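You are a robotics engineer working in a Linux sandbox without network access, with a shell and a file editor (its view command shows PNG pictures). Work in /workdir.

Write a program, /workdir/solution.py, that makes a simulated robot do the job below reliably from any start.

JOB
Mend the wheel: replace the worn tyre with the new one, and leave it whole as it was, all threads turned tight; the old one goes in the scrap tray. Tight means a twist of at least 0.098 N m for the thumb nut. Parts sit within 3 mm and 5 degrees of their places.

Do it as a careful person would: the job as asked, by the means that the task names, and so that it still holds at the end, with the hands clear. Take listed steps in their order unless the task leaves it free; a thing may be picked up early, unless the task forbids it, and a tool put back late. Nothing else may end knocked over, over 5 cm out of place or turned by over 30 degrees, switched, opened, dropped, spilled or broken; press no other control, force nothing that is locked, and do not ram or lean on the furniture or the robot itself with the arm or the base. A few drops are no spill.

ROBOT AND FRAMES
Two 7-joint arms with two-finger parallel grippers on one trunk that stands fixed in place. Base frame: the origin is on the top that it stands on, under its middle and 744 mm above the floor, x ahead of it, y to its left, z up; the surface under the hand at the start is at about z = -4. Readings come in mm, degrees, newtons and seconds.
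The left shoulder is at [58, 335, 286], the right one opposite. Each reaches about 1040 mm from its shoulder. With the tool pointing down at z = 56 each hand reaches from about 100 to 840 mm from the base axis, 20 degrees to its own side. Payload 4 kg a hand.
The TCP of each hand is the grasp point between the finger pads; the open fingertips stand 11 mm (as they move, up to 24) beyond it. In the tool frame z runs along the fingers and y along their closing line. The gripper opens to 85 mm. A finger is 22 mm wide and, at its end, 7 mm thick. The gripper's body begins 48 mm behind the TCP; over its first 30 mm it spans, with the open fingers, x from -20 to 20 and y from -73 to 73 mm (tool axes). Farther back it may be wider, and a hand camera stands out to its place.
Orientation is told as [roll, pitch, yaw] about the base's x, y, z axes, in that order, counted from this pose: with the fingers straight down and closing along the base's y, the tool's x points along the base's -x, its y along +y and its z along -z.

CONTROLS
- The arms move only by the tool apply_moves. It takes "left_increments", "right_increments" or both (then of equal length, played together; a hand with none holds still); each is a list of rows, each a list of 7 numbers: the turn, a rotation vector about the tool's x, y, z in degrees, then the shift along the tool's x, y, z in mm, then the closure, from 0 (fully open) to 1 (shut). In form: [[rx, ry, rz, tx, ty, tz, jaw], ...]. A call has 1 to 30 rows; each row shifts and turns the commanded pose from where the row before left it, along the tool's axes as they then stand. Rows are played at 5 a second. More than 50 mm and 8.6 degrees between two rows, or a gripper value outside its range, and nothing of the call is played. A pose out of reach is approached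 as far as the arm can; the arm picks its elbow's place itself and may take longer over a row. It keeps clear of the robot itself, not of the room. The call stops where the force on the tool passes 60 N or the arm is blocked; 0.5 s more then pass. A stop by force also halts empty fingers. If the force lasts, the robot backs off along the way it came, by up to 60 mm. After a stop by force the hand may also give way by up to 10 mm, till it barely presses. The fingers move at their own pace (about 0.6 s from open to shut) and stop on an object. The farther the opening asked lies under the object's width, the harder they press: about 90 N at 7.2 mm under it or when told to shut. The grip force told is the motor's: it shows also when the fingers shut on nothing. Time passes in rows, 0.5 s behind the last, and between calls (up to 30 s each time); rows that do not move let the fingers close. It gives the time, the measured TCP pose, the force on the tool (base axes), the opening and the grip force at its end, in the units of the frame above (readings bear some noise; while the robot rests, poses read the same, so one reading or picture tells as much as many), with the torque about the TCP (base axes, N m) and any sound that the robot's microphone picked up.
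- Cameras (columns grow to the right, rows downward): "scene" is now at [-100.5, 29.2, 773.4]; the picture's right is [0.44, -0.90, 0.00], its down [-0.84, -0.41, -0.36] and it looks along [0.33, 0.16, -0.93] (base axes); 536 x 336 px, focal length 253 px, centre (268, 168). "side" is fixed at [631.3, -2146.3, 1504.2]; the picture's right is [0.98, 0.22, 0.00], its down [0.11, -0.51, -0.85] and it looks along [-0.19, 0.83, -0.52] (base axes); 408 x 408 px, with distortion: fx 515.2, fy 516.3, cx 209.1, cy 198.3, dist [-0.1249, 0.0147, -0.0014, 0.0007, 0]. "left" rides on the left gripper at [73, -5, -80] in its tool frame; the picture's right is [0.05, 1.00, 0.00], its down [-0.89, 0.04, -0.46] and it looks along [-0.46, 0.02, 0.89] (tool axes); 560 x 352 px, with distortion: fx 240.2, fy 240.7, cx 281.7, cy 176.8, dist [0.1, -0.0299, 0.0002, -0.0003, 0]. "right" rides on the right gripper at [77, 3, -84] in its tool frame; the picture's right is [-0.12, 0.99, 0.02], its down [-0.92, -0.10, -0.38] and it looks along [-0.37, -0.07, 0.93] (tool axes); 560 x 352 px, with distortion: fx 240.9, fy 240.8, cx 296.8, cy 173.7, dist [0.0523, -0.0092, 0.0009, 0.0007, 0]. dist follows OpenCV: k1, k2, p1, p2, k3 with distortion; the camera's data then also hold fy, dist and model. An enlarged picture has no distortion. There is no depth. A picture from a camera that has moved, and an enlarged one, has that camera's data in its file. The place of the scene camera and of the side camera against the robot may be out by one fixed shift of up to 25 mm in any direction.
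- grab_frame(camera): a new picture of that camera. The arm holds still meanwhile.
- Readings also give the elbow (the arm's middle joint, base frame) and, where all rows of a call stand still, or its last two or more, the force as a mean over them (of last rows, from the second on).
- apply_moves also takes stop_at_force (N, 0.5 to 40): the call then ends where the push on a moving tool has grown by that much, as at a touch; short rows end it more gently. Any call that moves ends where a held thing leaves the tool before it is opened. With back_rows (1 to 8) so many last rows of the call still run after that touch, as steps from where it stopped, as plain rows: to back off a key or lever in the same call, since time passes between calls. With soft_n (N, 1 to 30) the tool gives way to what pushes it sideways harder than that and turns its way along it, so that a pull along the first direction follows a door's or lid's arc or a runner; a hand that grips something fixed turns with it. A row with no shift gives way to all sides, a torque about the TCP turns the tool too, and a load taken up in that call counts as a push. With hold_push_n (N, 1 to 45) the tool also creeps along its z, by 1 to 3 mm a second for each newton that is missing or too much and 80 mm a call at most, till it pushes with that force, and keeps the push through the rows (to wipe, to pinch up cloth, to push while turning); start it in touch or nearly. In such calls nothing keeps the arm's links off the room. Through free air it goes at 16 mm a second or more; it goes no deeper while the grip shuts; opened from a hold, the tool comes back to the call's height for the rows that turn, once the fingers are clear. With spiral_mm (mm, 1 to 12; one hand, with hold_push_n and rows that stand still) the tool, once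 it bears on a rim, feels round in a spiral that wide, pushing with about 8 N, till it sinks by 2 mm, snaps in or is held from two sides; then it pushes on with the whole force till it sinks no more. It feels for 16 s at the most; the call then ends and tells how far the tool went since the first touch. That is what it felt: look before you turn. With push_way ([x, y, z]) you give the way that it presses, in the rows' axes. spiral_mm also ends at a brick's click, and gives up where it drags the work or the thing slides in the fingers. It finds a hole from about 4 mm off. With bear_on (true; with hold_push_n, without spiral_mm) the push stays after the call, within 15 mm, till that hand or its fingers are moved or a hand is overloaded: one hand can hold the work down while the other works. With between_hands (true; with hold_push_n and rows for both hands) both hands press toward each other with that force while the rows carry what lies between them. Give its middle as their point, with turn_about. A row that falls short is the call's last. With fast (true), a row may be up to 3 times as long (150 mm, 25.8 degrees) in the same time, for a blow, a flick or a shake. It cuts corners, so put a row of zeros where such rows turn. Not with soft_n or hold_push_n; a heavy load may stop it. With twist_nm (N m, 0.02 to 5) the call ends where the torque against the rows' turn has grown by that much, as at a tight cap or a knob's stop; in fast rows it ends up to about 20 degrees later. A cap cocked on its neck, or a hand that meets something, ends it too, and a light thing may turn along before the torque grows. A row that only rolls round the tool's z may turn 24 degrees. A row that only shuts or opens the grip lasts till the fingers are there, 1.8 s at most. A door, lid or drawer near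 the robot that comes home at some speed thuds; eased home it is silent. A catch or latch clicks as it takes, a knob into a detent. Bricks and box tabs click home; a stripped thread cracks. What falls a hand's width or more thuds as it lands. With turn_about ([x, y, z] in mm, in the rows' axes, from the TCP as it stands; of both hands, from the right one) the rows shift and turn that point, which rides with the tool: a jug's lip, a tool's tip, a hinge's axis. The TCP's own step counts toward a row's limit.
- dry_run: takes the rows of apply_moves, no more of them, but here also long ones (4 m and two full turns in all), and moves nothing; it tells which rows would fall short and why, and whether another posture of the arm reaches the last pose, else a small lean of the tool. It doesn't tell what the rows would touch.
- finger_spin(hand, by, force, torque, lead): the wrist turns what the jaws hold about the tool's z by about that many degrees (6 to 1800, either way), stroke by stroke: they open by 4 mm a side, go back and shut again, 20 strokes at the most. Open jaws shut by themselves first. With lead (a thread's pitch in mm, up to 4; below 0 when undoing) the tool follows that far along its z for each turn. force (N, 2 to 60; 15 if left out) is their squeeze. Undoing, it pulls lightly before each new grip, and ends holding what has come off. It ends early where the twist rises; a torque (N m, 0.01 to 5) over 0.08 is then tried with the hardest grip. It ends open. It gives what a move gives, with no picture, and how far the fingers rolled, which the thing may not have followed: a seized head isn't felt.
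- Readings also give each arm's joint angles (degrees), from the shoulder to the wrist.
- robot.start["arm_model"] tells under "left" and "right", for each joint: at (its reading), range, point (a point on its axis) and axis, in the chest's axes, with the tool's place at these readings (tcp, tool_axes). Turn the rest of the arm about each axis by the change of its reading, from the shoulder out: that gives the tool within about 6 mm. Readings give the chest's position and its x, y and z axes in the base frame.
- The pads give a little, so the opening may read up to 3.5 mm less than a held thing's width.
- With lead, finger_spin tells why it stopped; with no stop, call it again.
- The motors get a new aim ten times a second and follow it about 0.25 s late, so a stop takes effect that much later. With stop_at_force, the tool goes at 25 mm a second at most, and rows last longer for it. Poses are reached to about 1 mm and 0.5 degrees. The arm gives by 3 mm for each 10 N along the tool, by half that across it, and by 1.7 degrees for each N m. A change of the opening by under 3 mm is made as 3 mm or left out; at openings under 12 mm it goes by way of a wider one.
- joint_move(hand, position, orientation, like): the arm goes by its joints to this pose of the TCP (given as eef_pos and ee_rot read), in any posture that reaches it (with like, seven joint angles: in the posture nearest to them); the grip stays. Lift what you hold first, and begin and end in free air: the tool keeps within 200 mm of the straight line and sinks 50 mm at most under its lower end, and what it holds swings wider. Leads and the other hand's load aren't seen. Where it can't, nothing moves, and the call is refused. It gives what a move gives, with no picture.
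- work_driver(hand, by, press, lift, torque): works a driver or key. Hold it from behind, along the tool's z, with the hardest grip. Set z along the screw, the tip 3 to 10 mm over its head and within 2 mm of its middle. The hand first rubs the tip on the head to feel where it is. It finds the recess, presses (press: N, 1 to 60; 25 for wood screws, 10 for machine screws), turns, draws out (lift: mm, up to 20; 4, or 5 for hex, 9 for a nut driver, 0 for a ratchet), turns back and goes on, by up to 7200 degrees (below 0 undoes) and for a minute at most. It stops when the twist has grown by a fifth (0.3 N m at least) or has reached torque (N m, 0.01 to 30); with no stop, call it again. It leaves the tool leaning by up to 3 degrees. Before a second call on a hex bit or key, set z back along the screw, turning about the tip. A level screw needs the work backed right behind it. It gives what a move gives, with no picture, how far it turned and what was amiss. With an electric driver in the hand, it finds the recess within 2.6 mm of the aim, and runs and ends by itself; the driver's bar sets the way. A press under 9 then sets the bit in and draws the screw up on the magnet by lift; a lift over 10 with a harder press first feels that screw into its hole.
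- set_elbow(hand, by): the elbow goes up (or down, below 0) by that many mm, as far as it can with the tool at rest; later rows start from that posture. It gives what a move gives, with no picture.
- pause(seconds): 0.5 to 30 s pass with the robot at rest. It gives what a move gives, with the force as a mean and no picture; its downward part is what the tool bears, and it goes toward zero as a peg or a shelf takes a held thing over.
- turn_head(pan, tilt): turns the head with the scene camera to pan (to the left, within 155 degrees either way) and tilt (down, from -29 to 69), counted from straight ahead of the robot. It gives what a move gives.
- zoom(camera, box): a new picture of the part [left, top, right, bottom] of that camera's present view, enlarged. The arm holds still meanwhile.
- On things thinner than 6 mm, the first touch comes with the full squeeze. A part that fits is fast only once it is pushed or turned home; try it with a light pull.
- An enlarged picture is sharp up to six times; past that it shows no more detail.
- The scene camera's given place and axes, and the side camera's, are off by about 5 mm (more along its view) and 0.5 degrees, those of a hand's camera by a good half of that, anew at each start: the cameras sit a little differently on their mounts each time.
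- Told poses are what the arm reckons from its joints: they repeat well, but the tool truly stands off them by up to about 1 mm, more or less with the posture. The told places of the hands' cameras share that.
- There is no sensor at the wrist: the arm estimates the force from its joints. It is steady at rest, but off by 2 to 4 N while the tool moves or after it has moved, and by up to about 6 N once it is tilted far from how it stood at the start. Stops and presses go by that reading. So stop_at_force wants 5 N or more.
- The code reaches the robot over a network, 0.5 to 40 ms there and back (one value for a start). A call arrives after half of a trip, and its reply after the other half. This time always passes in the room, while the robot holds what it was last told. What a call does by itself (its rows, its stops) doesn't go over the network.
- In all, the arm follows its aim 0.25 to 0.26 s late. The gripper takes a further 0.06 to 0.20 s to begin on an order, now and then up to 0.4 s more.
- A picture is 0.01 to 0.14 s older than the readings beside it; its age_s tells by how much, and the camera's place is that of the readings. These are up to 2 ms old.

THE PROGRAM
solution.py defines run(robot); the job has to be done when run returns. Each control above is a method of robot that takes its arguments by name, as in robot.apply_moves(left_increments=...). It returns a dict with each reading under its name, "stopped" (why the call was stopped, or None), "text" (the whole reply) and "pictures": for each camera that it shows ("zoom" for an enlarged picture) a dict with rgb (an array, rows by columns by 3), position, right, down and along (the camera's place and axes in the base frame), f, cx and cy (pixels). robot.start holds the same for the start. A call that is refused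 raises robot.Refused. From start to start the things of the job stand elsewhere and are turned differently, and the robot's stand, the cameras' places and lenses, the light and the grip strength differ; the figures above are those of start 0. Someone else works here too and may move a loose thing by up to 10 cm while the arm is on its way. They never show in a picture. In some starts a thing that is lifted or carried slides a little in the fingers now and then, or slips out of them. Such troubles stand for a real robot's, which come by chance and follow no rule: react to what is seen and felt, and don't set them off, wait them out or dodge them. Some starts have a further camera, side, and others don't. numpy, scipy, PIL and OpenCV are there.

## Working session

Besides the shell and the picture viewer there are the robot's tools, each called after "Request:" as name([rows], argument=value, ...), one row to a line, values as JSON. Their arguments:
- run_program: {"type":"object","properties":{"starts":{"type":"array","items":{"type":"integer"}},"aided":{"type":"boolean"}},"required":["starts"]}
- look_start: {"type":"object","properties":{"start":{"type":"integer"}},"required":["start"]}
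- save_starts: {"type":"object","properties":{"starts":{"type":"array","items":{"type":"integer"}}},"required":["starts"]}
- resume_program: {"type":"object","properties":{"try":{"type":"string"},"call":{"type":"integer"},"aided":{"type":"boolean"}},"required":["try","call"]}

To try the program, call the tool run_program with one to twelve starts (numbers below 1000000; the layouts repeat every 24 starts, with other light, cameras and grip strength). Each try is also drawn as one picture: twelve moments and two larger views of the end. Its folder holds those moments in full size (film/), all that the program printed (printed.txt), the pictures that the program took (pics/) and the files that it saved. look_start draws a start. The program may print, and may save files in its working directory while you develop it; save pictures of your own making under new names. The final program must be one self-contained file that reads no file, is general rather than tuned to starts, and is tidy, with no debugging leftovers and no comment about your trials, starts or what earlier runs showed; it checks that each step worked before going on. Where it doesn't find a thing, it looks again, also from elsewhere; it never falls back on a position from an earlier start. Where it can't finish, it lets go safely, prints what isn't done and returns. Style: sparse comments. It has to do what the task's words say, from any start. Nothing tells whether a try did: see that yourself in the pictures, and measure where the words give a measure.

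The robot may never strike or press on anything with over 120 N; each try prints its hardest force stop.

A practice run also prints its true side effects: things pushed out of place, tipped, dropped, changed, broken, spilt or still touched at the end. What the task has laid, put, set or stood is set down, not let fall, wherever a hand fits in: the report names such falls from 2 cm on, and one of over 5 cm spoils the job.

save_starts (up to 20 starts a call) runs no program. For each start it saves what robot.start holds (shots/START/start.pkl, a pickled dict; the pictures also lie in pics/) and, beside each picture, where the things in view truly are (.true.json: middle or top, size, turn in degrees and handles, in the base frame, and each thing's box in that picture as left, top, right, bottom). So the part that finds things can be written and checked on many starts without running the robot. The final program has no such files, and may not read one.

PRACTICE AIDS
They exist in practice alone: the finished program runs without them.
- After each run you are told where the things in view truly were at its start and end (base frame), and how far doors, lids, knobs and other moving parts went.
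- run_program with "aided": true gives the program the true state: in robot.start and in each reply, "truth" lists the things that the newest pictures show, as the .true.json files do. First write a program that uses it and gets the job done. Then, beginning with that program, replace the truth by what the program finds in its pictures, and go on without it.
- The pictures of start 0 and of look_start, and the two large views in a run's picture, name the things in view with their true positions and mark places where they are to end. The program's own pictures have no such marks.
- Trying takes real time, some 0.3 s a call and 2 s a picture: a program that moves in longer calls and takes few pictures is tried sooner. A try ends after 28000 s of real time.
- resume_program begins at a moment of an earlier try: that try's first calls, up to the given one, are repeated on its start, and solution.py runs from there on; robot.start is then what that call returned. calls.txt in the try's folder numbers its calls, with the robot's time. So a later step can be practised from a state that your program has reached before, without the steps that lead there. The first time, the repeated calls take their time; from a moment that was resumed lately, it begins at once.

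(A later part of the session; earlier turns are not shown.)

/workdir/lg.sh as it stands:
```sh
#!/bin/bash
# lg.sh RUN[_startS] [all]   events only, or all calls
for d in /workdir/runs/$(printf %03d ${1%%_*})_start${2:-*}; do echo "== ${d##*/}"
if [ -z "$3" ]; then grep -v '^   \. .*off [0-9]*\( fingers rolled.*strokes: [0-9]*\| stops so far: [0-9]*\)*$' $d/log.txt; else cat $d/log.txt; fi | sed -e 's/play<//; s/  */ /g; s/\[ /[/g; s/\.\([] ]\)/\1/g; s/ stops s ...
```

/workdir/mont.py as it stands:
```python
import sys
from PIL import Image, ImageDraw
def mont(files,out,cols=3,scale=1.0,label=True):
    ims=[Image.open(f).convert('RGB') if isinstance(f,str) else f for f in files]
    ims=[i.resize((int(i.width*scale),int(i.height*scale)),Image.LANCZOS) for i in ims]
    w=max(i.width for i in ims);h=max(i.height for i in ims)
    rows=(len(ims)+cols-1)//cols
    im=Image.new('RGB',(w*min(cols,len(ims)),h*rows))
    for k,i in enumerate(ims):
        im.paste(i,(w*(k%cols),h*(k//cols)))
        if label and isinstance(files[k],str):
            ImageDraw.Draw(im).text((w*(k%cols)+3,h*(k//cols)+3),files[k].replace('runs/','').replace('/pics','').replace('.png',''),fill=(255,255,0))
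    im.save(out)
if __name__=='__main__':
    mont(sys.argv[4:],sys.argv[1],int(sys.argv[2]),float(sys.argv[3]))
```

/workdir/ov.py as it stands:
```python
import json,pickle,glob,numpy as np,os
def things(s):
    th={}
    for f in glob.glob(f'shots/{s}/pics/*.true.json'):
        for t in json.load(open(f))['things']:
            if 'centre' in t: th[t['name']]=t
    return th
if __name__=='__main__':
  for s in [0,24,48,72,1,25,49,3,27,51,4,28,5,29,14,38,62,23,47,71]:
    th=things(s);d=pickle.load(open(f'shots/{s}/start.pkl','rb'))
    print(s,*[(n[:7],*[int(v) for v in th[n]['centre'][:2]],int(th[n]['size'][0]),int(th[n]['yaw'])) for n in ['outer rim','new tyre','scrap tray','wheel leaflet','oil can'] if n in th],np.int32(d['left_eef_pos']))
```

```bash
cd /workdir && cat src/70_repair.py
```

```text
# Per kind: width between the pads, fingertips over the foot, and the grip's distance from the middle.
GRIPS = {"cap": (20, 2.6, 0), "nut": (34, 1.8, 0), "spacer": (26, 1.2, 0), "rim": (35.6, 30, 0), "tyre": (26.6, 12.4, 62.5)}
PITCH, TIGHT, LOOSENING, CAP_PUSH = 1.25, 0.25, 1.2, 46.0


class Missed(Stuck):
    """A step that failed this time and may be tried again."""


def grip_width(thing):
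    return GRIPS[thing.kind][0] * thing.shape.scale


def gape(thing):
    return grip_width(thing) + (13 if thing.kind == "tyre" else 18)


def planned_grasp(thing, lean, side):
    """The pose of a level thing in the frame of the tool that holds it."""
    width, height, offset = np.array(GRIPS[thing.kind]) * thing.shape.scale
    axes = pointing_down(0.0, lean)
    tcp = (height + 11 * abs(np.sin(np.radians(lean)))) * UP - axes @ [0, side * offset, fingertip(width)]
    return Pose(np.zeros(3)).within(tcp, axes)


def surroundings(shape, pose, margin):
    ring = (shape.radius + margin) * heading(np.arange(0.0, 360, 30))
    return pose.place(np.vstack([ring - margin / 2 * UP, ring + min(shape.height, 27) * UP, [(shape.height + margin) * UP]]))


class Repair(Scene):
    """The steps of the job."""

    def __init__(self, robot):
        super().__init__(robot)
        self.fitter = self.helper = None
        self.spoilt_spots = []

    def prepare(self):
        self.survey()
        self.helper, self.fitter = sorted(self.arms, key=lambda arm: length(SHOULDERS[arm.side] - self.hub))
        for arm in self.arms:
            self.unfold(arm)
        glimpses = []
        with suppress(Stuck):
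            if self.visit(self.helper, self.on_axle(30), 150):
                glimpses.append(self.helper.look(self.on_axle(30) + 105 * heading(np.arange(0.0, 360, 30))))
        self.rest(self.helper)
        self.overviews.append(self.hand_view(self.helper))
        self.measure_wheel(self.fitter)
        error = self.touch_cap(9) - self.on_axle(CAP_TOP)[2]
        log("cap touch", error)  # dev
        if abs(error) > 12:
            raise Stuck("the axle cap is not where it was seen")
        self.hub = self.hub + error * UP
        self.fitter.mount_error[2] -= error
        for view in glimpses:
            wheel = fit(view, Shape("wheel", self.scale, self.dots), Pose(self.hub), freedoms(4, 4, 4))
            log("helper", wheel.at - self.hub, wheel.support)  # dev
            if wheel.support > 0.5:
                self.helper.mount_error[:3] = view.tool.T @ (self.hub - wheel.at)
        self.settle_sizes()
        for thing in (self.new, self.tray):
            if thing.pose is None:
                self.search(thing)
                self.chart()

    def stance(self, arm, thing, grasp, at, lean, like=None):
        """The best yaw in which to hold a thing at a place, and the room that it leaves."""
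        yaws = (yaw_of(arm.aim_axes) if like is None else like) + np.arange(-180.0, 180, 7.5)
        axes = pointing_down(yaws, lean)
        ignore = [thing] + [other for other in self.loose() if other.body().distance(at + UP) < 0]
        space = self.space(arm, ignore, hand_balls(gape(thing), arm.mount.at), length((at - self.hub)[:2]) > 60, False)
        room = np.min([space.room(at + lift * UP - axes @ grasp.at, axes) for lift in (0, 45, 95)], 0)
        merit = np.minimum(room, 16) + 0.1 * np.minimum(room, 40) - 0.06 * abs(yaws - yaws[24])
        if self.tray in ignore:
            merit += 3 * abs(np.sin(2 * np.radians(yaws - yaw_of(self.tray.pose.axes))))
        best = np.argmax(merit - 100 * (room < 3))
        return yaws[best], room[best]

    def choose_hold(self, thing, places, arms):
        """An arm, lean and grasp that serve at all the places, or None."""
        options = []
        for arm in arms:
            for lean in (0.0, -12.0, -22.0):
                for side in (1, -1) if thing.kind == "tyre" else (1,):
                    grasp = planned_grasp(thing, lean, side)
                    yaws, rooms = np.transpose([self.stance(arm, thing, grasp, at, lean) for at in places])
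                    ease = min(rooms.min(), 20) - 0.01 * abs(yaws - yaw_of(arm.aim_axes)).sum()
                    options.append((ease, rooms.min(), arm, lean, grasp))
                _, room, *hold = max(options, key=lambda option: option[0])
                if room > 12:
                    return hold
        return hold if room > 3 else None

    def free_spot(self, thing, holds):
        """Bare bench near the wheel where each of the holds has room for the thing."""
        bench = self.bench
        wood, shown = bench.woods(bench.tint(self.face(self.hub)))
        taken = ndimage.binary_opening(shown & ~wood, iterations=2) | ~(bench.bare | wood) | (bench.margin(bench.cells) < 30)
        clear = ndimage.distance_transform_edt(~taken) * bench.STEP
        for body in [other.body(12) for other in self.loose([thing])] + self.wheel_bodies(8) + self.spoilt_spots + self.fixtures:
            clear = np.minimum(clear, body.distance(bench.cells))
        cells, clear = bench.cells[::3, ::3].reshape(-1, 3), clear[::3, ::3].ravel() - thing.shape.radius
        cost = length(cells - self.hub) - 4 * np.minimum(clear, 35) - np.minimum(bench.margin(cells), 130)
        for k in np.argsort(np.where(clear > 8, cost, np.inf))[:min(np.sum(clear > 8), 500)]:
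            if all(self.stance(arm, thing, grasp, cells[k], lean)[1] > 12 for arm, lean, grasp in holds):
                return cells[k]
        raise Stuck(f"there is no room on the bench for the {thing.name}")

    def examine(self, arm, thing, pose, freedom, margin=12):
        view = arm.look(surroundings(thing.shape, pose, margin))
        seen = fit(view, thing.shape, pose, freedom)
        keep("examine", view, thing, pose, seen)  # dev
        log("examine", thing.name, seen.at - pose.at, seen.support, off(thing, seen))  # dev
        return seen

    def check_grasp(self, arm, thing, view=None):
        """Sees how the thing sits in the fingers now."""
        pose = arm.grasp.carried_by(arm.tcp, arm.axes)
        view = view or arm.look(surroundings(thing.shape, pose, 14))
        pose = arm.grasp.carried_by(view.tcp, view.tool)
        twist = 2.0 * (thing is self.rim)
        steady = refine(view, thing.shape, pose, freedoms(0.3, 0.3, 0.1, 0.3, 0.3, twist, view.tool), (4, 2, 1.5))
        shifted = fit(view, thing.shape, pose, freedoms(3, 1, 4, 4, 7, twist, view.tool), 4000)
        seen = shifted if shifted.support > steady.support + 0.07 else steady
        log("grasp", thing.name, view.tool.T @ (steady.at - pose.at), steady.support, view.tool.T @ (shifted.at - pose.at), shifted.support, off(thing, seen))  # dev
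        keep("grasp", view, thing, pose, seen)  # dev
        if seen.support > 0.45:
            arm.grasp = seen.within(view.tcp, view.tool)
        return seen.support > 0.45

    def lower(self, arm, z, force=9.0, step=3.0):
        """Goes down to a height, or until something really bears the tool."""
        free = arm.force[2]
        for _ in range(5):
            before = arm.tcp[2]
            if arm.move(at_height(arm.aim, z), step=step, touch=force):
                break
            if before - arm.tcp[2] < 0.8 or arm.force[2] - free > force - 2:
                break

    def locate(self, thing):
        """Finds a loose thing from close by."""
        for searched in (False, True):
            if searched:
                self.search(thing)
            for arm in sorted(self.arms, key=lambda arm: arm in self.resting):
                if self.visit(arm, thing.pose.at, 150 if thing.shape.radius > 60 else 120):
                    if self.spot(thing, [self.hand_view(arm)], thing.pose.at, 170):
                        return
                    break
        raise Missed(f"the {thing.name} could not be made out")

    def pick(self, thing, arm, lean, grasp):
        """Closes the fingers on a thing and lifts it clear."""
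        clear = thing.shape.height - GRIPS[thing.kind][1] * self.scale + 10
        if thing.mounted:
            clear = max(clear, self.on_axle(AXLE_TIP - GRIPS[thing.kind][1] + 10)[2] - thing.pose.at[2])
        yaw, _ = self.stance(arm, thing, grasp, thing.pose.at, lean, thing.last_yaw)
        axes = pointing_down(yaw, lean)
        arm.jaws(gape(thing))
        self.travel(arm, thing.pose.at + clear * UP - axes @ grasp.at, yaw, lean)
        slack = 1.0 if thing.mounted else 3.0
        seen = self.examine(arm, thing, thing.pose, freedoms(slack, slack, 0.3, about_z=3 * (thing is self.rim)))
        if seen.support > 0.5:
            thing.pose = Pose(at_height(seen.at, thing.pose.at[2]), seen.axes)
        elif not thing.mounted:
            raise Missed(f"the {thing.name} is no longer where it was")
        tcp = thing.pose.at - axes @ grasp.at
        arm.move(at_height(tcp, arm.aim[2]))
        self.lower(arm, tcp[2], 10, 5)
        if arm.tcp[2] > tcp[2] + 3:
            arm.move(tcp + clear * UP)
            thing.last_yaw = yaw + 60
            raise Missed(f"the fingers met something beside the {thing.name}")
        arm.settle(tcp, axes, 0.6)
        arm.jaws(grip_width(thing) - thing.pinch)
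        if not arm.holds(grip_width(thing)):
            arm.release(gape(thing))
            arm.rise(clear)
            raise Missed(f"the fingers did not close on the {thing.name}")
        arm.load, arm.grasp = thing.shape, thing.pose.within(arm.tcp, arm.axes)
        arm.grasp.at[1] = grasp.at[1]
        if thing.mounted:
            self.draw_off(arm, thing)
        else:
            arm.rise(25, 12)

    def draw_off(self, arm, thing):
        """Lifts a held part along the axle until it is free of it."""
        top = arm.aim[2] + self.on_axle(AXLE_TIP + 9)[2] - arm.grasp.carried_by(arm.aim, arm.aim_axes).at[2]
        thing.mounted = False
        if thing is self.cap:
            arm.move(at_height(arm.aim, top + 8), step=2)
        else:
            for _ in range(3):
                if arm.move(at_height(arm.aim, top), step=5, touch=20):
                    break
        if arm.tcp[2] < top - 4:
            arm.release(gape(thing))
            arm.move(at_height(arm.aim, top + 10))
            thing.mounted = True
            raise Missed(f"the {thing.name} does not come off")

    def carry(self, arm, thing, at, over, like=None):
        """Brings a held thing over a place."""
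        lean = float(np.clip(round(arm.lean()), -25, 25))
        yaw, room = self.stance(arm, thing, arm.grasp, at, lean, like)
        if room < 0:
            raise Missed(f"the {thing.name} can't be brought to its place in this grasp")
        self.travel(arm, at + over * UP - pointing_down(yaw, lean) @ arm.grasp.at, yaw, lean)

    def level_axes(self, arm):
        """Tool axes that hold the load level."""
        up = arm.aim_axes @ arm.grasp.axes[:, 2]
        return turn(np.degrees(np.cross(up, UP))) @ arm.aim_axes

    def set_down(self, arm, thing, at):
        """Lowers a held thing until it stands, and lets go; tells whether it got down."""
        axes = self.level_axes(arm)
        tcp, above = at - axes @ arm.grasp.at, arm.aim[2]
        arm.move(at_height(tcp, above), axes)
        self.lower(arm, tcp[2] + 5, step=5)
        self.lower(arm, tcp[2] - 5, 7, 1.2)
        standing = arm.grasp.carried_by(arm.tcp, arm.axes)
        log("set down", thing.name, standing.at - at)  # dev
        if standing.at[2] > at[2] + 4.5:
            arm.move(at_height(arm.aim, above))
            return False
        thing.pose, thing.last_yaw = Pose(at_height(standing.at, at[2]), turn(yaw_of(standing.axes) * UP)), yaw_of(arm.axes)
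        self.let_go(arm, thing, arm.tcp[2] + 30)
        return True

    def let_go(self, arm, thing, z):
        arm.move(at_height(arm.aim, arm.tcp[2]))
        arm.release(grip_width(thing) + 10)
        arm.move(at_height(arm.aim, z), step=12)

    def lay_aside(self, arm, thing, next_holds=()):
        hold = arm, float(round(arm.lean())), arm.grasp
        for _ in range(4):
            kept = []
            if self.rim.mounted and self.worn.mounted:
                spot = self.free_spot(self.rim, [(self.fitter, 0.0, planned_grasp(self.rim, 0, 1))])
                kept = [Drum(spot, self.rim.shape.radius + 12, 40)]
            self.spoilt_spots += kept
            spot = self.free_spot(thing, [hold, *next_holds])
            self.spoilt_spots = [body for body in self.spoilt_spots if body not in kept]
            self.carry(arm, thing, spot, 28)
            self.check_grasp(arm, thing)
            if self.set_down(arm, thing, spot):
                return
            self.spoilt_spots.append(Drum(spot, 10, 40))
        raise Stuck(f"the {thing.name} could not be set down")

    def scrap(self, arm, thing):
        for _ in range(4):
            aimed = self.tray.pose.at
            self.carry(arm, thing, aimed, 85)
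            if not self.spot(self.tray, [self.hand_view(arm)], aimed, 150):
                self.spot(self.tray, [self.bench.tint(self.face(aimed))], aimed, 150)
            elif length(self.tray.pose.at - aimed) < 25:
                break
        else:
            raise Missed("the scrap tray is no longer where it was")
        floor = self.tray.pose.at + TRAY_FLOOR * self.scale * UP
        self.carry(arm, thing, floor, 38)
        self.check_grasp(arm, thing)
        away = at_height(arm.aim_axes @ arm.grasp.at, 0)
        if not self.set_down(arm, thing, floor + 3 * away / length(away)):
            raise Missed("the worn tyre does not go down into the tray")
        arm.rise(45)
        seen = self.examine(arm, thing, thing.pose, freedoms(3, 3, 2, 2, 2))
        if seen.support > 0.5 and (seen.tilt() > 4.5 or length(seen.at - floor) > 30):
            raise Missed("the worn tyre does not lie flat in the tray")

    def mount(self, arm, thing):
        """Threads a held part onto the axle and lowers it to where it rests."""
        rest = self.on_axle({"nut": THREAD_START, "cap": AXLE_TIP - 4}.get(thing.kind, SEATS[thing.kind]))
        entry = self.on_axle(HUB_TOP if thing.kind == "tyre" else AXLE_TIP)[2]
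        like = yaw_of(arm.aim_axes) - yaw_of(arm.aim_axes @ arm.grasp.axes) if thing.kind not in ("tyre", "nut") else None
        self.carry(arm, thing, rest, self.on_axle(AXLE_TIP + 12)[2] - rest[2], like)
        for attempt in range(4):
            view = arm.look(np.vstack([surroundings(thing.shape, arm.grasp.carried_by(arm.tcp, arm.axes), 14),
                                       surroundings(thing.shape, Pose(rest), 0)[:24 * (thing.kind == "tyre")]]))
            if not self.check_grasp(arm, thing, view) or length(turn_between(arm.aim_axes, self.level_axes(arm))) > 12:
                raise Missed(f"the {thing.name} sits badly in the fingers")
            axle = rest
            if thing.kind == "tyre":
                hub = fit(view, Shape("hub", self.scale), Pose(self.hub), freedoms(1.5, 1.5, 1))
                log("hub", hub.at - self.hub, hub.support)  # dev
                axle = at_height(hub.at, rest[2]) if hub.support > 0.5 else rest
            axes = self.level_axes(arm)
            tcp, above = axle - axes @ arm.grasp.at, arm.aim[2]
            arm.move(at_height(tcp, above), axes)
            arm.settle(tcp + (entry + 4 - rest[2]) * UP, axes)
            self.lower(arm, tcp[2] + max(entry - 6 - rest[2], -3), step=1.5)
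            if arm.tcp[2] - tcp[2] < entry - rest[2] - 3:
                self.lower(arm, tcp[2] - 3, 11, 3.5)
            if thing is self.cap and arm.tcp[2] - tcp[2] < 3:
                arm.move(arm.aim - 7 * UP, step=1.5, touch=25)
            log("mount", thing.name, arm.tcp - tcp)  # dev
            if arm.tcp[2] - tcp[2] < 2.2:
                break
            arm.move(at_height(arm.aim, above), step=8)
        else:
            raise Missed(f"the {thing.name} does not go onto the axle")
        thing.pose = Pose(rest, turn(yaw_of(arm.axes @ arm.grasp.axes) * UP))
        thing.mounted, thing.last_yaw = True, yaw_of(arm.axes)
        self.let_go(arm, thing, self.on_axle(CAP_TOP + 12)[2] + fingertip(30))
        seen = self.examine(arm, thing, thing.pose, freedoms(1, 1, 3, 1.5, 1.5, 3 * (thing is self.rim)))
        if seen.support < 0.4 or seen.at[2] > rest[2] + 3.5:
            thing.mounted = False
            raise Missed(f"the {thing.name} is not in its seat")

    def on_wheel(self, thing):
        """Looks whether a part last known at the wheel sits on the axle."""
        if length((thing.pose.at - self.hub)[:2]) > 45:
            return False
        seat = Pose(self.on_axle(THREAD_START if thing is self.nut else SEATS[thing.kind]), thing.pose.axes)
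        self.visit(self.fitter, seat.at, self.on_axle(135)[2] - seat.at[2])
        seen = self.examine(self.fitter, thing, seat, freedoms(1, 1, 3, 1.5, 1.5, 12 * (thing is self.rim)))
        thing.mounted = seen.support > 0.5 and length((seen.at - seat.at)[:2]) < 3 and seen.at[2] < seat.at[2] + (8 if thing is self.cap else 3)
        if thing.mounted:
            thing.pose = seat
        return thing.mounted

    def shift(self, thing, put):
        """Takes a thing from wherever it is and puts it: on the axle, in the tray or aside."""
        for attempt in range(8):
            try:
                if self.shift_once(thing, put):
                    return
                trouble = Stuck(f"the {thing.name} is out of reach")
            except (Lost, Missed) as error:
                trouble = error
                log("TROUBLE", error)  # dev
                with suppress(Lost):
                    self.free_hands(thing)
        raise Stuck(str(trouble))

    def shift_once(self, thing, put):
        arm = next((arm for arm in self.arms if arm.load is thing.shape), None)
        if arm is None:
            if not thing.mounted and self.on_wheel(thing) and put == self.mount:
                return True
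            if not thing.mounted:
                self.locate(thing)
            goals = {self.mount: [self.on_axle(SEATS[thing.kind])], self.scrap: [self.tray.pose.at]}.get(put, [])
            able = [self.fitter, self.helper][:2 if thing.kind == "tyre" else 1]
            hold = self.choose_hold(thing, [thing.pose.at] + goals, able)
            if hold is None:
                first, second = self.choose_hold(thing, [thing.pose.at], self.arms), self.choose_hold(thing, goals or [self.hub], able)
                if first is None or second is None:
                    raise Stuck(f"the {thing.name} is out of reach")
                self.pick(thing, *first)
                self.lay_aside(first[0], thing, [second])
                return False
            log("hold", thing.name, hold[0].side, hold[1], hold[2].at)  # dev
            arm = hold[0]
            self.pick(thing, *hold)
        put(arm, thing)
        return True

    def free_hands(self, thing):
        """After a mishap: notes where a thing fell, or lays it down if it is still held."""
        for arm in self.arms:
            if arm.load is not None:
                self.lay_aside(arm, thing)
            elif arm.lost_at is not None:
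                thing.pose, arm.lost_at = Pose(at_height(arm.lost_at, self.bench.z), thing.pose.axes), None
                thing.pinch = 12.0
                arm.jaws(gape(thing))
                arm.move(at_height(arm.aim, max(arm.aim[2], self.on_axle(CAP_TOP + 36)[2])))

    def turning_arc(self):
        """The middle and the width of the widest range of yaws that the fitter has over the axle."""
        yaws = np.arange(0.0, 360, 5)
        space = self.space(self.fitter, balls=hand_balls(52, self.fitter.mount.at), wheel=False, other=False)
        blocked = yaws[space.room(self.on_axle(92), pointing_down(yaws)) < 10]
        slack = abs(wrap(yaws[:, None] - blocked)).min(1, initial=180)
        return yaws[slack.argmax()], float(np.clip(2 * slack.max() - 20, 30, 120))

    def spin_nut(self, way, torque):
        """Turns the nut stroke by stroke (way 1 does it up) until something is felt; tells what."""
        arm, grasp = self.fitter, planned_grasp(self.nut, 0, 1)
        middle, stroke = self.turning_arc()
        axes = pointing_down(middle + way * stroke / 2)
        arm.jaws(grip_width(self.nut) + 12)
        self.travel(arm, self.on_axle(AXLE_TIP + 10) - axes @ grasp.at, yaw_of(axes))
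        height = self.nut_height()
        self.lower(arm, (self.on_axle(height) - axes @ grasp.at)[2], 10, 5)
        for _ in range(int(9 * 360 / stroke)):
            tcp = self.on_axle(np.clip(height, SEATS["nut"], THREAD_START)) - axes @ grasp.at
            if length(arm.tcp - tcp) > 0.9 or length(turn_between(arm.axes, axes)) > 4:
                arm.settle(tcp, axes, 0.6)
            arm.call("finger_spin", by=way * stroke, lead=way * PITCH, torque=torque)
            arm.width = arm.opening - 6 * (arm.squeeze > 8)
            height -= arm.reply["fingers rolled"] / 360 * PITCH / self.scale
            if arm.stopped:
                break
        return arm.stopped or ""

    def nut_height(self):
        """How high on the axle the nut is seen."""
        arm, shape = self.fitter, self.nut.shape
        view = arm.look(surroundings(shape, Pose(self.on_axle(67)), 14))
        seen = max((refine(view, shape, Pose(self.on_axle(height)), freedoms(0.5, 0.5, 2))
                    for height in np.arange(SEATS["nut"], THREAD_START + 3, 1.2)), key=lambda pose: pose.support)
        log("nut height", (seen.at[2] - self.hub[2]) / self.scale, seen.support, off(self.nut, seen))  # dev
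        keep("height", view, self.nut, self.nut.pose, seen)  # dev
        if seen.support < 0.4:
            raise Missed("the thumb nut is not on the axle")
        self.nut.pose = seen
        return (seen.at[2] - self.hub[2]) / self.scale

    def clear_axle(self):
        self.fitter.release(grip_width(self.nut) + 12)
        self.fitter.move(at_height(self.fitter.aim, self.on_axle(AXLE_TIP + 12)[2] + fingertip(40)), step=12)

    def undo_nut(self):
        arm = self.fitter
        for _ in range(4):
            if "come off" in self.spin_nut(-1, LOOSENING) and arm.holds(grip_width(self.nut)):
                arm.load, arm.grasp = self.nut.shape, planned_grasp(self.nut, 0, 1)
                try:
                    self.draw_off(arm, self.nut)
                except (Lost, Missed):
                    self.free_hands(self.nut)
                break
            self.clear_axle()
            if self.nut_height() > THREAD_START - 0.7:
                break
        else:
            raise Stuck("the thumb nut does not come undone")
        self.shift(self.nut, self.lay_aside)

    def tighten_nut(self):
        for _ in range(4):
            felt = self.spin_nut(1, TIGHT)
            self.clear_axle()
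            if "torque asked for" in felt:
                if self.nut_height() < SEATS["nut"] + 1.6:
                    return
                self.spin_nut(-1, LOOSENING)
                self.lower(self.fitter, self.fitter.aim[2] - 8)
                self.clear_axle()
        raise Stuck("the thumb nut does not come tight")

    def touch_cap(self, force):
        """Presses on the cap with shut fingers and tells the height of its top."""
        arm = self.fitter
        arm.jaws(0)
        top = self.on_axle(CAP_TOP) + fingertip(0) * UP
        yaw, _ = self.stance(arm, self.cap, planned_grasp(self.cap, 0, 1), self.on_axle(CAP_TOP), 0)
        self.travel(arm, top + 16 * UP, yaw)
        arm.settle(top + 14 * UP)
        free = arm.force[2]
        self.lower(arm, top[2] - 14, 8, 1.2)
        for _ in range(6):
            missing = force - (arm.force[2] - free)
            if missing < 4:
                break
            arm.move(arm.aim - min(0.28 * missing, 7) * UP, step=1.2)
        if force > 15:
            arm.move(at_height(arm.aim, arm.tcp[2] - 2.5), step=3)
        height = arm.tcp[2] - fingertip(0)
        arm.move(at_height(arm.aim, arm.tcp[2] + 16))
        return height

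    def press_cap(self):
        for push in (CAP_PUSH, CAP_PUSH + 7):
            proud = self.touch_cap(push) - self.on_axle(CAP_TOP)[2]
            log("cap proud", proud)  # dev
            if abs(proud) < 1.2:
                return
        raise Stuck("the axle cap does not go home")

    def withdraw(self):
        """Puts down whatever is held and takes both hands clear."""
        for arm in self.arms:
            for thing in self.things:
                if arm.load is thing.shape:
                    with suppress(Stuck):
                        self.lay_aside(arm, thing)
                if arm.load is thing.shape:
                    with suppress(Stuck):
                        above = arm.aim[2]
                        self.lower(arm, self.bench.z + 15)
                        self.let_go(arm, thing, above)
            if self.wall is not None and arm not in self.resting:
                with suppress(Stuck):
                    self.rest(arm)

    def steps(self):
        return [
            ("find the wheel, the new tyre and the tray", self.prepare),
            ("pull off the axle cap", lambda: self.shift(self.cap, self.lay_aside)),
            ("undo the thumb nut", self.undo_nut),
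            ("take off the spacer", lambda: self.shift(self.spacer, self.lay_aside)),
            ("take off the outer rim", lambda: self.shift(self.rim, self.lay_aside)),
            ("put the worn tyre in the scrap tray", lambda: self.shift(self.worn, self.scrap)),
            ("fit the new tyre", lambda: self.shift(self.new, self.mount)),
            ("refit the outer rim", lambda: self.shift(self.rim, self.mount)),
            ("refit the spacer", lambda: self.shift(self.spacer, self.mount)),
            ("refit the thumb nut", lambda: self.shift(self.nut, self.mount)),
            ("tighten the thumb nut", self.tighten_nut),
            ("refit the axle cap", lambda: self.shift(self.cap, self.mount)),
            ("press the axle cap home", self.press_cap),
        ]


def run(robot):
    robot = Spy(robot)  # dev
    repair = Repair(robot)
    steps = repair.steps()
    if "RESUME" in globals(): repair, steps = load_state(robot)  # dev
    try:
        while steps:
            log("STEP", steps[0][0], "call", _calls[0], "real", round(time.time() - _t0))  # dev
            save_state(repair, 13 - len(steps))  # dev
            steps[0][1]()
            steps.pop(0)
        print("The wheel is mended and the worn tyre is in the scrap tray.")
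    except (Stuck, robot.Refused) as trouble:
        print(f"Stopped: {trouble}. Not done: {'; '.join(name for name, _ in steps)}.")
    repair.withdraw()
```

View /workdir/start0/pics/000_side.png

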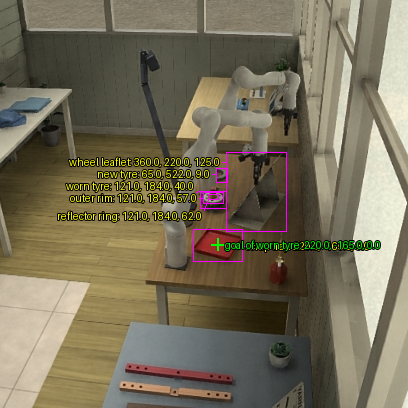

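```bash
cd /workdir && ls runs | tail -8; ls runs/017_start2 | head -50; ./lg.sh 17 17 | tail -40
```

```text
014_start7
015_start38
015_start7
016_start2
017_start0
017_start13
017_start17
017_start2
calls.txt
d0053_examine_axle_cap.pkl
d0065_grasp_axle_cap.pkl
d0076_height_thumb_nut.pkl
d0142_grasp_thumb_nut.pkl
d0153_examine_spacer.pkl
d0169_grasp_spacer.pkl
d0180_examine_outer_rim.pkl
d0191_grasp_outer_rim.pkl
d0202_examine_worn_tyre.pkl
d0215_grasp_worn_tyre.pkl
d0224_examine_worn_tyre.pkl
d0233_examine_new_tyre.pkl
d0242_grasp_new_tyre.pkl
d0251_examine_new_tyre.pkl
d0260_examine_outer_rim.pkl
d0269_grasp_outer_rim.pkl
d0280_examine_outer_rim.pkl
d0287_examine_spacer.pkl
d0298_grasp_spacer.pkl
d0303_grasp_spacer.pkl
d0313_grasp_spacer.pkl
d0321_grasp_spacer.pkl
d0332_grasp_spacer.pkl
d0345_examine_spacer.pkl
d0353_grasp_spacer.pkl
d0363_grasp_spacer.pkl
d0372_grasp_spacer.pkl
d0378_grasp_spacer.pkl
d0391_grasp_spacer.pkl
d0404_examine_spacer.pkl
d0412_grasp_spacer.pkl
d0420_examine_spacer.pkl
d0428_examine_thumb_nut.pkl
d0436_grasp_thumb_nut.pkl
d0445_grasp_thumb_nut.pkl
d0454_examine_thumb_nut.pkl
d0458_height_thumb_nut.pkl
d0513_height_thumb_nut.pkl
d0520_examine_axle_cap.pkl
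d0528_grasp_axle_cap.pkl
d0538_examine_axle_cap.pkl
film
film.png
log.txt
pics
printed.txt
solution.py
state00.pkl.gz
state01.pkl.gz
route left [91 -172 245 -170 0] [110 -120 245 -360 0] [68 -180 245 -410 0] [68 -180 199 -410 0]
  27 l 44.6 call<raise_elbow<drive [67.7 -180 245.1] -50 F [1.4 -0.7 2.5] op 85.1 0.1 q [90 30 2 78 -1 72 142] off 2 left OOR: row 1
wheel [64.6 -180.8 42.3] 0.89 24.07 0.71
route left [68 -180 221 -50 0] [65 -131 221 70 0] [65 -131 221 70 0]
wheel [65.5 -180.2 42.9] 0.93 24.78 0.27
route left [65 -131 221 70 0] [65 -155 221 190 0] [65 -155 182 190 0]
  34 l 56.3 call<raise_elbow<drive [65.4 -155.1 221 ] -170 F [1.2 -1 2.4] op 85.1 0.0 q [108 30 30 87 -16 68 -85] off 64 left OOR: row 1
wheel [66.3 -179.5 41.4] 0.87 25.05 -0.05
adjust [2.5 0.5 0 0 -0 -0.1 65.5 -181.3 31.6] 1001 0.39
route left [66 -155 182 -170 0] [66 -181 182 -133 0] [66 -181 161 -133 0]
  39 l 62.2 call<raise_elbow<drive [66 -181.2 181.6] -132 F [1.1 -0.5 0.5] op 0.0 40.4 q [95 34 9 84 -5 63 -132] off 16 left OOR: row 1
  45 l 69.5 move<lower [65.8 -181.2 144.5] -133 F [0.8 0.9 3.6] op 0.0 41.0 q [94 36 8 87 -6 57 -132] off 17 @16: TOUCH
  46 l 71.1 move<lower [65.9 -181.2 144.5] -133 F [1.3 1.1 3.7] op 0.0 40.6 q [95 36 9 87 -6 57 -132] off 17 @6: TOUCH
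cap touch -0.67
head error [12.7 -5.4 -1.8] 0.83
spot new tyre [165.3 107 -2.8] 1.0 -
spot scrap tray [100.4 -565.1 -2.8] 0.9 -
chart [65.5 -181.3 30.9] [222 486 642 636] [array([422., -180]), array([437., -704])]
STEP pull off the axle cap call 48 real 64
hold axle cap left 0.0 [0 0 26.8]
route left [66 -181 160 -133 0] [66 -181 160 -133 0] [66 -181 154 -133 0]
examine axle cap [-0.1 -0.3 0.1] 0.9 ERR[-0.6 -0.5 -0.1] tilt 0.0/0
  57 l 84.2 move<draw_off [65.8 -181.4 156.6] -133 F [1.4 0.9 2.3] op 19.6 39.3 q [95 35 9 86 -6 59 -132] off 17 heard: pop
route left [65 -181 157 -133 0] [180 -247 157 -185 0] [180 -247 52 -185 0]
grasp axle cap [0.1 -0.2 0 ] 0.88 [-0.4 -0.3 0.2] 0.95 ERR[-0.1 0 -1.2] tilt 1.3/1
set down axle cap [0.1 -0.8 0.4]
STEP undo the thumb nut call 70 real 88
route left [180 -247 148 175 0] [135 -195 148 165 0] [66 -181 148 145 0] [66 -181 148 145 0]
nut height 63.39 0.62 ERR[-0.7 -0.3 -0.1] tilt 0.0/0
nut height 68.49 0.74 ERR[-0.7 -0.4 -1 ] tilt 0.0/0
route left [65 -182 148 -115 0] [66 -181 148 -215 0] [66 -181 148 -215 0]
nut height 69.1 0.73 ERR[-0.5 -0.1 -0.4] tilt 0.0/0
nut height 68.22 0.75 ERR[-0.5 -0.4 -1.3] tilt 0.0/0
route left [66 -181 148 -115 0] [66 -181 148 -215 0] [66 -181 148 -215 0]
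nut height 68.51 0.69 ERR[-0.5 0.1 -1 ] tilt 0.0/0
nut height 68.39 0.73 ERR[-0.7 -0.3 -1.1] tilt 0.0/0
route left [65 -181 148 -115 0] [66 -181 148 -215 0] [66 -181 148 -215 0]
nut height 68.52 0.7 ERR[-0.5 0.1 -1 ] tilt 0.0/0
nut height 68.33 0.72 ERR[-0.4 -0.6 -1.2] tilt 0.0/0
route left [66 -181 147 -115 0] [440 330 147 -180 0] [440 330 342 -180 0]
```

```bash
cd /workdir && ./lg.sh 17 2 all | awk '/STEP undo/,/STEP take off the spacer/' | cut -c1-230 | (head -16; echo ...; tail -26)
```

```text
STEP undo the thumb nut call 72 real 102
  73 r 113.2 jaws<spin_nut [214.1 248.4 51.3] -125 F [0.1 -1 0.3] op 46.0 0.1 q [67 55 -15 70 15 57 -30] off 52
route right [214 248 145 -125 0] [154 135 145 -160 0] [154 135 145 -160 0]
  74 r 114.4 move<<genexpr> [214 248.4 144.6] -125 F [-1.7 -0.4 0.8] op 46.0 0.1 q [67 48 -17 65 13 68 -29] off 49
  75 r 115.9 move<<genexpr> [154.9 134.5 144.4] -160 F [-0.3 0.3 1.3] op 46.0 0.1 q [72 32 -9 95 6 53 -63] off 29
nut height 63.69 0.77 ERR[-0.9 0.2 0.8] tilt 0.0/0
  77 r 117.6 move<lower [154.7 134.5 116.1] -160 F [-2.8 0.8 2.2] op 46.0 0.1 q [72 35 -9 96 6 49 -64] off 30
  78 r 128.2 call<spin_nut<undo_nut [154.8 135.3 116.6] -40 F [-0.3 0.5 -0.6] op 47.3 0.1 q [54 42 -40 95 31 56 35] off 126 fingers rolled: -120.0 strokes: 2
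  79 r 131.9 move<settle [155.2 135.6 116.7] -160 F [-0.2 -0.4 0.7] op 47.3 0.0 q [73 35 -8 97 6 49 -63] off 27
  80 r 132.6 settle<spin_nut [154 134.1 116.9] -160 F [0.4 -1.3 1.6] op 47.3 0.0 q [73 34 -8 97 6 48 -63] off 27
  81 r 133.3 settle<spin_nut [155.1 135 116.9] -160 F [0.1 -0.5 0.3] op 47.3 0.2 q [73 35 -8 97 6 49 -63] off 27
  82 r 134.0 settle<spin_nut [153.9 134.5 116.8] -160 F [1.7 0.1 1.8] op 47.3 0.1 q [73 35 -8 97 6 48 -63] off 27
  83 r 134.7 settle<spin_nut [155.1 134.9 117 ] -160 F [1.3 -1 0.6] op 47.3 0.1 q [73 35 -8 97 6 49 -63] off 27
  84 r 145.2 call<spin_nut<undo_nut [154.7 135.4 116.8] -40 F [-1.4 -1 0.7] op 49.3 0.1 q [54 42 -40 95 30 56 36] off 124 fingers rolled: -120.0 strokes: 2
  85 r 148.9 move<settle [154.2 135.6 116.8] -160 F [-2.2 -0.7 0.8] op 49.3 0.2 q [74 35 -7 97 5 48 -63] off 25
  86 r 149.7 settle<spin_nut [154.7 134.4 116.7] -160 F [-1.6 -0.7 0.9] op 49.3 0.1 q [74 34 -7 97 5 48 -63] off 25
...
  123 r 342.9 move<settle [154.2 134.8 122.5] -160 F [-2.3 -1.5 0.1] op 48.8 0.1 q [76 34 -4 96 3 50 -62] off 17
  124 r 353.3 call<spin_nut<undo_nut [154.5 134.4 122.8] -40 F [-2.7 -0.5 0.2] op 47.3 0.1 q [56 39 -36 96 28 54 37] off 111 fingers rolled: -120.0 strokes: 2
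  125 r 357.0 move<settle [154.7 135 122.7] -160 F [-1.3 0.3 1.3] op 47.3 0.1 q [75 34 -4 96 3 50 -61] off 18
  126 r 367.5 call<spin_nut<undo_nut [154.1 134.9 123.1] -40 F [-1.1 0 0.7] op 49.3 0.0 q [56 40 -36 95 28 54 37] off 111 fingers rolled: -120.0 strokes: 2
  127 r 371.0 move<settle [154.4 134.9 123.1] -160 F [-1.5 1.1 0.5] op 49.3 0.1 q [75 34 -4 96 3 50 -61] off 18
  128 r 381.8 call<spin_nut<undo_nut [154.5 134.8 123.7] -40 F [-1.9 -2.3 1.9] op 48.8 0.0 q [56 39 -36 95 28 54 38] off 111 fingers rolled: -120.0 strokes: 2
  129 r 385.5 move<settle [154.7 135.1 123.6] -160 F [-1.1 -1.2 3.1] op 48.8 0.0 q [75 34 -4 96 3 50 -61] off 18
  130 r 396.0 call<spin_nut<undo_nut [154.2 135.1 124.2] -40 F [-4.4 -0.2 1 ] op 47.3 0.0 q [56 40 -36 95 28 55 38] off 112 fingers rolled: -120.0 strokes: 2
  131 r 399.7 move<settle [154.4 135 124.9] -160 F [-1.5 -1.2 -0.4] op 47.3 0.1 q [75 34 -4 96 3 50 -61] off 18
  132 r 400.4 settle<spin_nut [154.4 134.9 123.2] -160 F [-1.6 -0.3 1 ] op 47.3 0.1 q [75 34 -4 96 3 50 -61] off 19
  133 r 408.7 call<spin_nut<undo_nut [154.5 134.6 129.1] -40 F [-2.1 -0.1 0 ] op 33.7 77.6 q [56 39 -37 95 28 55 38] off 111 fingers rolled: -120.0 strokes: 2 stopped: it has come off its thread and is still held
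  134 r 409.9 move<draw_off [154.3 134.9 143.3] -40 F [-1.9 -2.1 1.5] op 33.7 41.0 q [55 38 -37 94 26 57 39] off 110
route right [154 135 144 -40 0] [286 69 144 -70 0] [286 69 47 -70 0]
  139 r 413.4 call<raise_elbow<drive [154.4 134.8 143.4] -40 F [-3.2 -1 -0.8] op 33.7 40.5 q [64 34 -22 94 15 54 48] off 64 right OOR: row 1
  140 r 415.2 move<<genexpr> [286.3 67.9 142.7] -70 F [-1.1 -1.3 0 ] op 33.7 40.5 q [51 31 -13 98 9 52 42] off 40
  141 r 416.5 move<<genexpr> [286.3 68.9 46.5] -70 F [-2.1 -0.1 1.4] op 33.7 40.7 q [53 41 -11 103 12 38 39] off 42
grasp thumb nut [-0.5 -0.3 -0 ] 0.87 [-1.2 -0.4 0.7] 0.87 ERR[-0.8 -1 -0.6] tilt 0.4/0
  143 r 417.3 move<set_down [287.2 69 47 ] -70 F [-1.5 0.1 0 ] op 33.7 41.2 q [53 41 -11 103 12 38 39] off 42
  144 r 418.8 move<lower [286.5 69.2 24 ] -70 F [-1.4 -1.2 0.5] op 33.7 40.7 q [53 44 -10 103 13 34 38] off 41
  145 r 421.2 move<lower [287.1 69.4 19 ] -70 F [-2.6 0 1.3] op 33.7 40.4 q [53 44 -10 103 13 34 38] off 41 @9: TOUCH
  146 r 422.6 move<lower [286.6 69.4 19 ] -70 F [-1.5 -1.4 1.2] op 33.7 40.8 q [54 44 -10 103 13 34 38] off 41 @4: TOUCH
set down thumb nut [0 0 0.1]
  147 r 423.4 move<let_go [286.7 69.5 19 ] -70 F [-1.5 -1.3 1.1] op 33.7 41.2 q [54 44 -10 103 13 34 38] off 41
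  148 r 424.2 jaws<release [286.7 69.5 18.9] -70 F [-1.3 -1.3 0.9] op 44.4 0.0 q [54 44 -10 103 13 34 38] off 41
  149 r 425.4 move<let_go [286.5 69 49.4] -70 F [-2.6 -1.1 -0.3] op 44.4 0.1 q [53 41 -12 103 12 38 39] off 42
STEP take off the spacer call 149 real 384
```

```bash
cd /workdir && ./lg.sh 17 2 | awk '/STEP refit the outer/,/STEP tighten/' | cut -c1-200 | grep -v '^route' | head -90; cat devlib.py show.py
```

```text
STEP refit the outer rim call 251 real 528
spot outer rim [322.2 194.4 -6 ] 0.82 ERR[-0.8 -0.6 -0.5] tilt 0.0/0
hold outer rim right 0.0 [0 0 53]
  258 r 559.2 call<raise_elbow<drive [321.8 195.2 113.5] -25 F [-1.1 0.3 0.1] op 53.2 0.0 q [54 49 -18 70 15 63 82] off 56 right OOR: row 1
examine outer rim [0.6 -0.1 0.3] 0.9 ERR[-0.2 -0.7 -0.3] tilt 0.0/0
grasp outer rim [0.2 -0.3 0 ] 0.91 [0.2 -0.4 0 ] 0.92 ERR[0.5 -0.5 0.1] tilt 0.2/0
mount outer rim [0.1 -0.5 0.1]
examine outer rim [-0 -0 0] 0.9 ERR[-0.5 -0.3 -0.9] tilt 0.1/0
STEP refit the spacer call 280 real 571
spot spacer [35.5 194.6 -6 ] 0.89 ERR[0.5 -1.4 -1 ] tilt 0.0/0
hold spacer right 0.0 [0 0 25.1]
examine spacer [-1.1 0.1 -0 ] 0.76 ERR[-0.6 -1.2 -1.1] tilt 0.0/0
grasp spacer [-0.2 -0.1 -0 ] 0.62 [-2.1 -0.3 2 ] 0.71 ERR[0.6 -2.5 -2.4] tilt 1.6/0
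mount spacer [0 0.8 26 ]
grasp spacer [0 -0.1 -0 ] 0.73 [0.5 -0.1 -0.5] 0.71 ERR[0.2 -2.1 -2.8] tilt 0.0/2
  310 r 610.7 move<lower [155 136.3 134.7] -70 F [-3.1 -2 0.9] op 24.0 38.3 q [70 33 -10 96 5 50 28] off 33 @7: TOUCH
mount spacer [0.2 0.7 25.9]
grasp spacer [0 -0 -0] 0.72 [0.6 -0 -0.7] 0.71 ERR[-0.4 -2.7 -3 ] tilt 0.0/2
  318 r 617.7 move<lower [154.8 136.1 134.8] -70 F [0.2 -1.5 0.6] op 24.0 38.1 q [71 33 -10 96 6 50 27] off 33 @7: TOUCH
mount spacer [0 0.4 26 ]
grasp spacer [-0 -0 -0] 0.71 [0.3 -0.1 -0.4] 0.71 ERR[0.5 -2 -2.4] tilt 0.0/1
mount spacer [-0.2 0.5 25.9]
TROUBLE the spacer does not go onto the axle
grasp spacer [-0 0.1 -0 ] 0.68 [-0.3 0 0.2] 0.76 ERR[-2.9 -1.3 -2.6] tilt 1.2/2
set down spacer [-0.2 0.3 -1.9]
spot spacer [287.5 160.3 -6 ] 0.89 ERR[-1.5 -0.7 -1 ] tilt 0.0/0
hold spacer right 0.0 [0 0 25.1]
examine spacer [0.2 -0.2 -0.1] 0.78 ERR[-1.3 -0.9 -1.1] tilt 0.0/0
grasp spacer [0.3 -0.1 0 ] 0.6 [-1.2 -0.3 1.8] 0.71 ERR[-0.2 -2.3 -2.3] tilt 1.8/0
  360 r 659.5 move<lower [155 135.7 134.4] -70 F [-2.4 -1.8 2.7] op 24.0 38.7 q [70 34 -11 95 6 51 27] off 36 @7: TOUCH
mount spacer [-0.3 0.4 26.2]
grasp spacer [0 -0 0] 0.69 [-0.2 0 0.2] 0.71 ERR[0.2 -2.4 -2.4] tilt 0.0/2
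  369 r 667.7 move<lower [155.8 135.2 133.5] -70 F [-2.4 -0.7 1.2] op 24.0 37.9 q [69 34 -12 96 6 51 27] off 37 @7: TOUCH
mount spacer [0.6 0.3 25.6]
grasp spacer [-0 0 -0] 0.69 [-0.1 0.1 0.1] 0.72 ERR[0.5 -2.1 -1.8] tilt 0.0/2
mount spacer [0.1 -0.4 25.5]
grasp spacer [0 -0 -0] 0.7 [-0.1 0.1 0.1] 0.72 ERR[-0.4 -1.9 -1.8] tilt 0.0/2
mount spacer [0.1 -0.9 25 ]
TROUBLE the spacer does not go onto the axle
grasp spacer [0 -0 0] 0.63 [-0.5 -0 0.5] 0.73 ERR[-2.2 -1.9 -2.9] tilt 0.5/1
set down spacer [0.9 1 -2 ]
spot spacer [288.7 160.1 -6 ] 0.85 ERR[-1.3 -0.9 -1 ] tilt 0.0/0
hold spacer right 0.0 [0 0 25.1]
examine spacer [-0.1 0.5 -0.1] 0.8 ERR[-1.4 -0.4 -1.1] tilt 0.0/0
grasp spacer [0.1 -0.1 0 ] 0.67 [-1.2 -0.4 1.4] 0.67 ERR[0.2 -0.5 -0.4] tilt 0.6/0
mount spacer [0 0.1 -0.3]
examine spacer [0.2 -0.4 -1 ] 0.74 ERR[-0.3 -1.6 -1.4] tilt 0.2/0
STEP refit the thumb nut call 420 real 726
spot thumb nut [286.6 68.6 -6 ] 0.94 ERR[-0.4 -1.4 -0.5] tilt 0.0/0
hold thumb nut right 0.0 [0 0 25]
examine thumb nut [0.1 -0.1 -0.1] 0.74 ERR[-0.3 -1.5 -0.6] tilt 0.0/0
grasp thumb nut [0.2 -0.3 0 ] 0.85 [-0.4 -0.3 0.9] 0.86 ERR[-0.6 -0.9 -0.2] tilt 0.0/0
  442 r 738.2 move<lower [155.2 134.7 133.5] -70 F [-2.5 -0.5 1.8] op 33.7 45.9 q [71 34 -11 95 8 52 25] off 35 @7: TOUCH
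mount thumb nut [0.1 0.2 9.5]
grasp thumb nut [0 -0 0] 0.88 [-0.6 -0 0.8] 0.87 ERR[-0.6 -0.9 -0.1] tilt 0.0/0
mount thumb nut [0.1 -0.5 0 ]
examine thumb nut [-0 -1.2 -0.4] 0.77 ERR[-0.5 -1.3 -0.5] tilt 1.4/0
STEP tighten the thumb nut call 454 real 757
import glob,json,os,sys,pickle
import numpy as np
from PIL import Image
np.set_printoptions(precision=2,suppress=True,linewidth=170)
for _f in sorted(glob.glob('/workdir/src/*.py')):
    exec(compile(open(_f).read(),_f,'exec'))
from mont import mont
def load(f):
    p=json.load(open(f[:-3]+'json'));p['rgb']=np.array(Image.open(f).convert('RGB'));return p
def pics(run,pat='*'):
    return sorted(glob.glob(f'/workdir/runs/{run:03d}_*/pics/{pat}.png'),key=lambda f:(int(os.path.basename(f).split('_')[0]),f))
def draw(v,pts,k=2,col=(0,255,0),im=None):
    if im is None: im=cv2.resize(v.rgb.astype(np.uint8),None,fx=k,fy=k,interpolation=cv2.INTER_CUBIC)
    for u in v.project(pts).reshape(-1,2):
        x,y=np.round((u+.5)*k-.5).astype(int)
        if 0<=x<im.shape[1] and 0<=y<im.shape[0]: im[y,x]=col
    return im
SHOTS=sorted(int(os.path.basename(d)) for d in glob.glob('/workdir/shots/*'))
from ov import things
def start(s): return pickle.load(open(f'/workdir/shots/{s}/start.pkl','rb'))
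def log(*a):
    with np.printoptions(precision=1, suppress=True, linewidth=200):
        if VERBOSE: print(*[round(float(x), 2) if isinstance(x, (float, np.floating)) else x for x in a])
def log_reply(a): pass
VERBOSE=False
def undump(f):
    d=pickle.load(open(f,'rb'))
    for k,v in d.items():
        if isinstance(v,tuple) and v[0] in('View','Pose'):
            o=object.__new__(globals()[v[0]]);o.__dict__.update(v[1]);d[k]=o
            if v[0]=='View': o.rgb=cv2.imdecode(o.rgb,1).astype(np.float32);o.open=cv2.imdecode(o.open,0)
    if 'shape' in d: o=object.__new__(Shape);o.__dict__.update(d['shape']);d['shape']=o
    return d
def overlay(v,sh,p,label=''):
    im=v.rgb.astype(np.uint8).copy();im[v.open==0]//=2
    pts,px,n,_=outline(v,sh,p)
    if len(pts):
        o,f=nearest_edges(v,px,n,3)
        for u,ok in zip(px,f&(abs(o)<1)): cv2.circle(im,tuple(np.round(u).astype(int).tolist()),1,(0,255,0) if ok else (255,0,255),-1)
    cv2.putText(im,f'{label} {p.support:.2f}',(4,16),0,.5,(255,255,0),1);return Image.fromarray(im)
from devlib import *
fs=[f for a in sys.argv[3:] for f in sorted(glob.glob('/workdir/runs/'+a))]
ims=[]
for f in fs:
    d=undump(f);ims.append(overlay(d['view'],d['shape'],d['seen'],f[14:-4].replace('_start','/')))
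mont(ims,'m.png',int(sys.argv[1]),float(sys.argv[2]))
```

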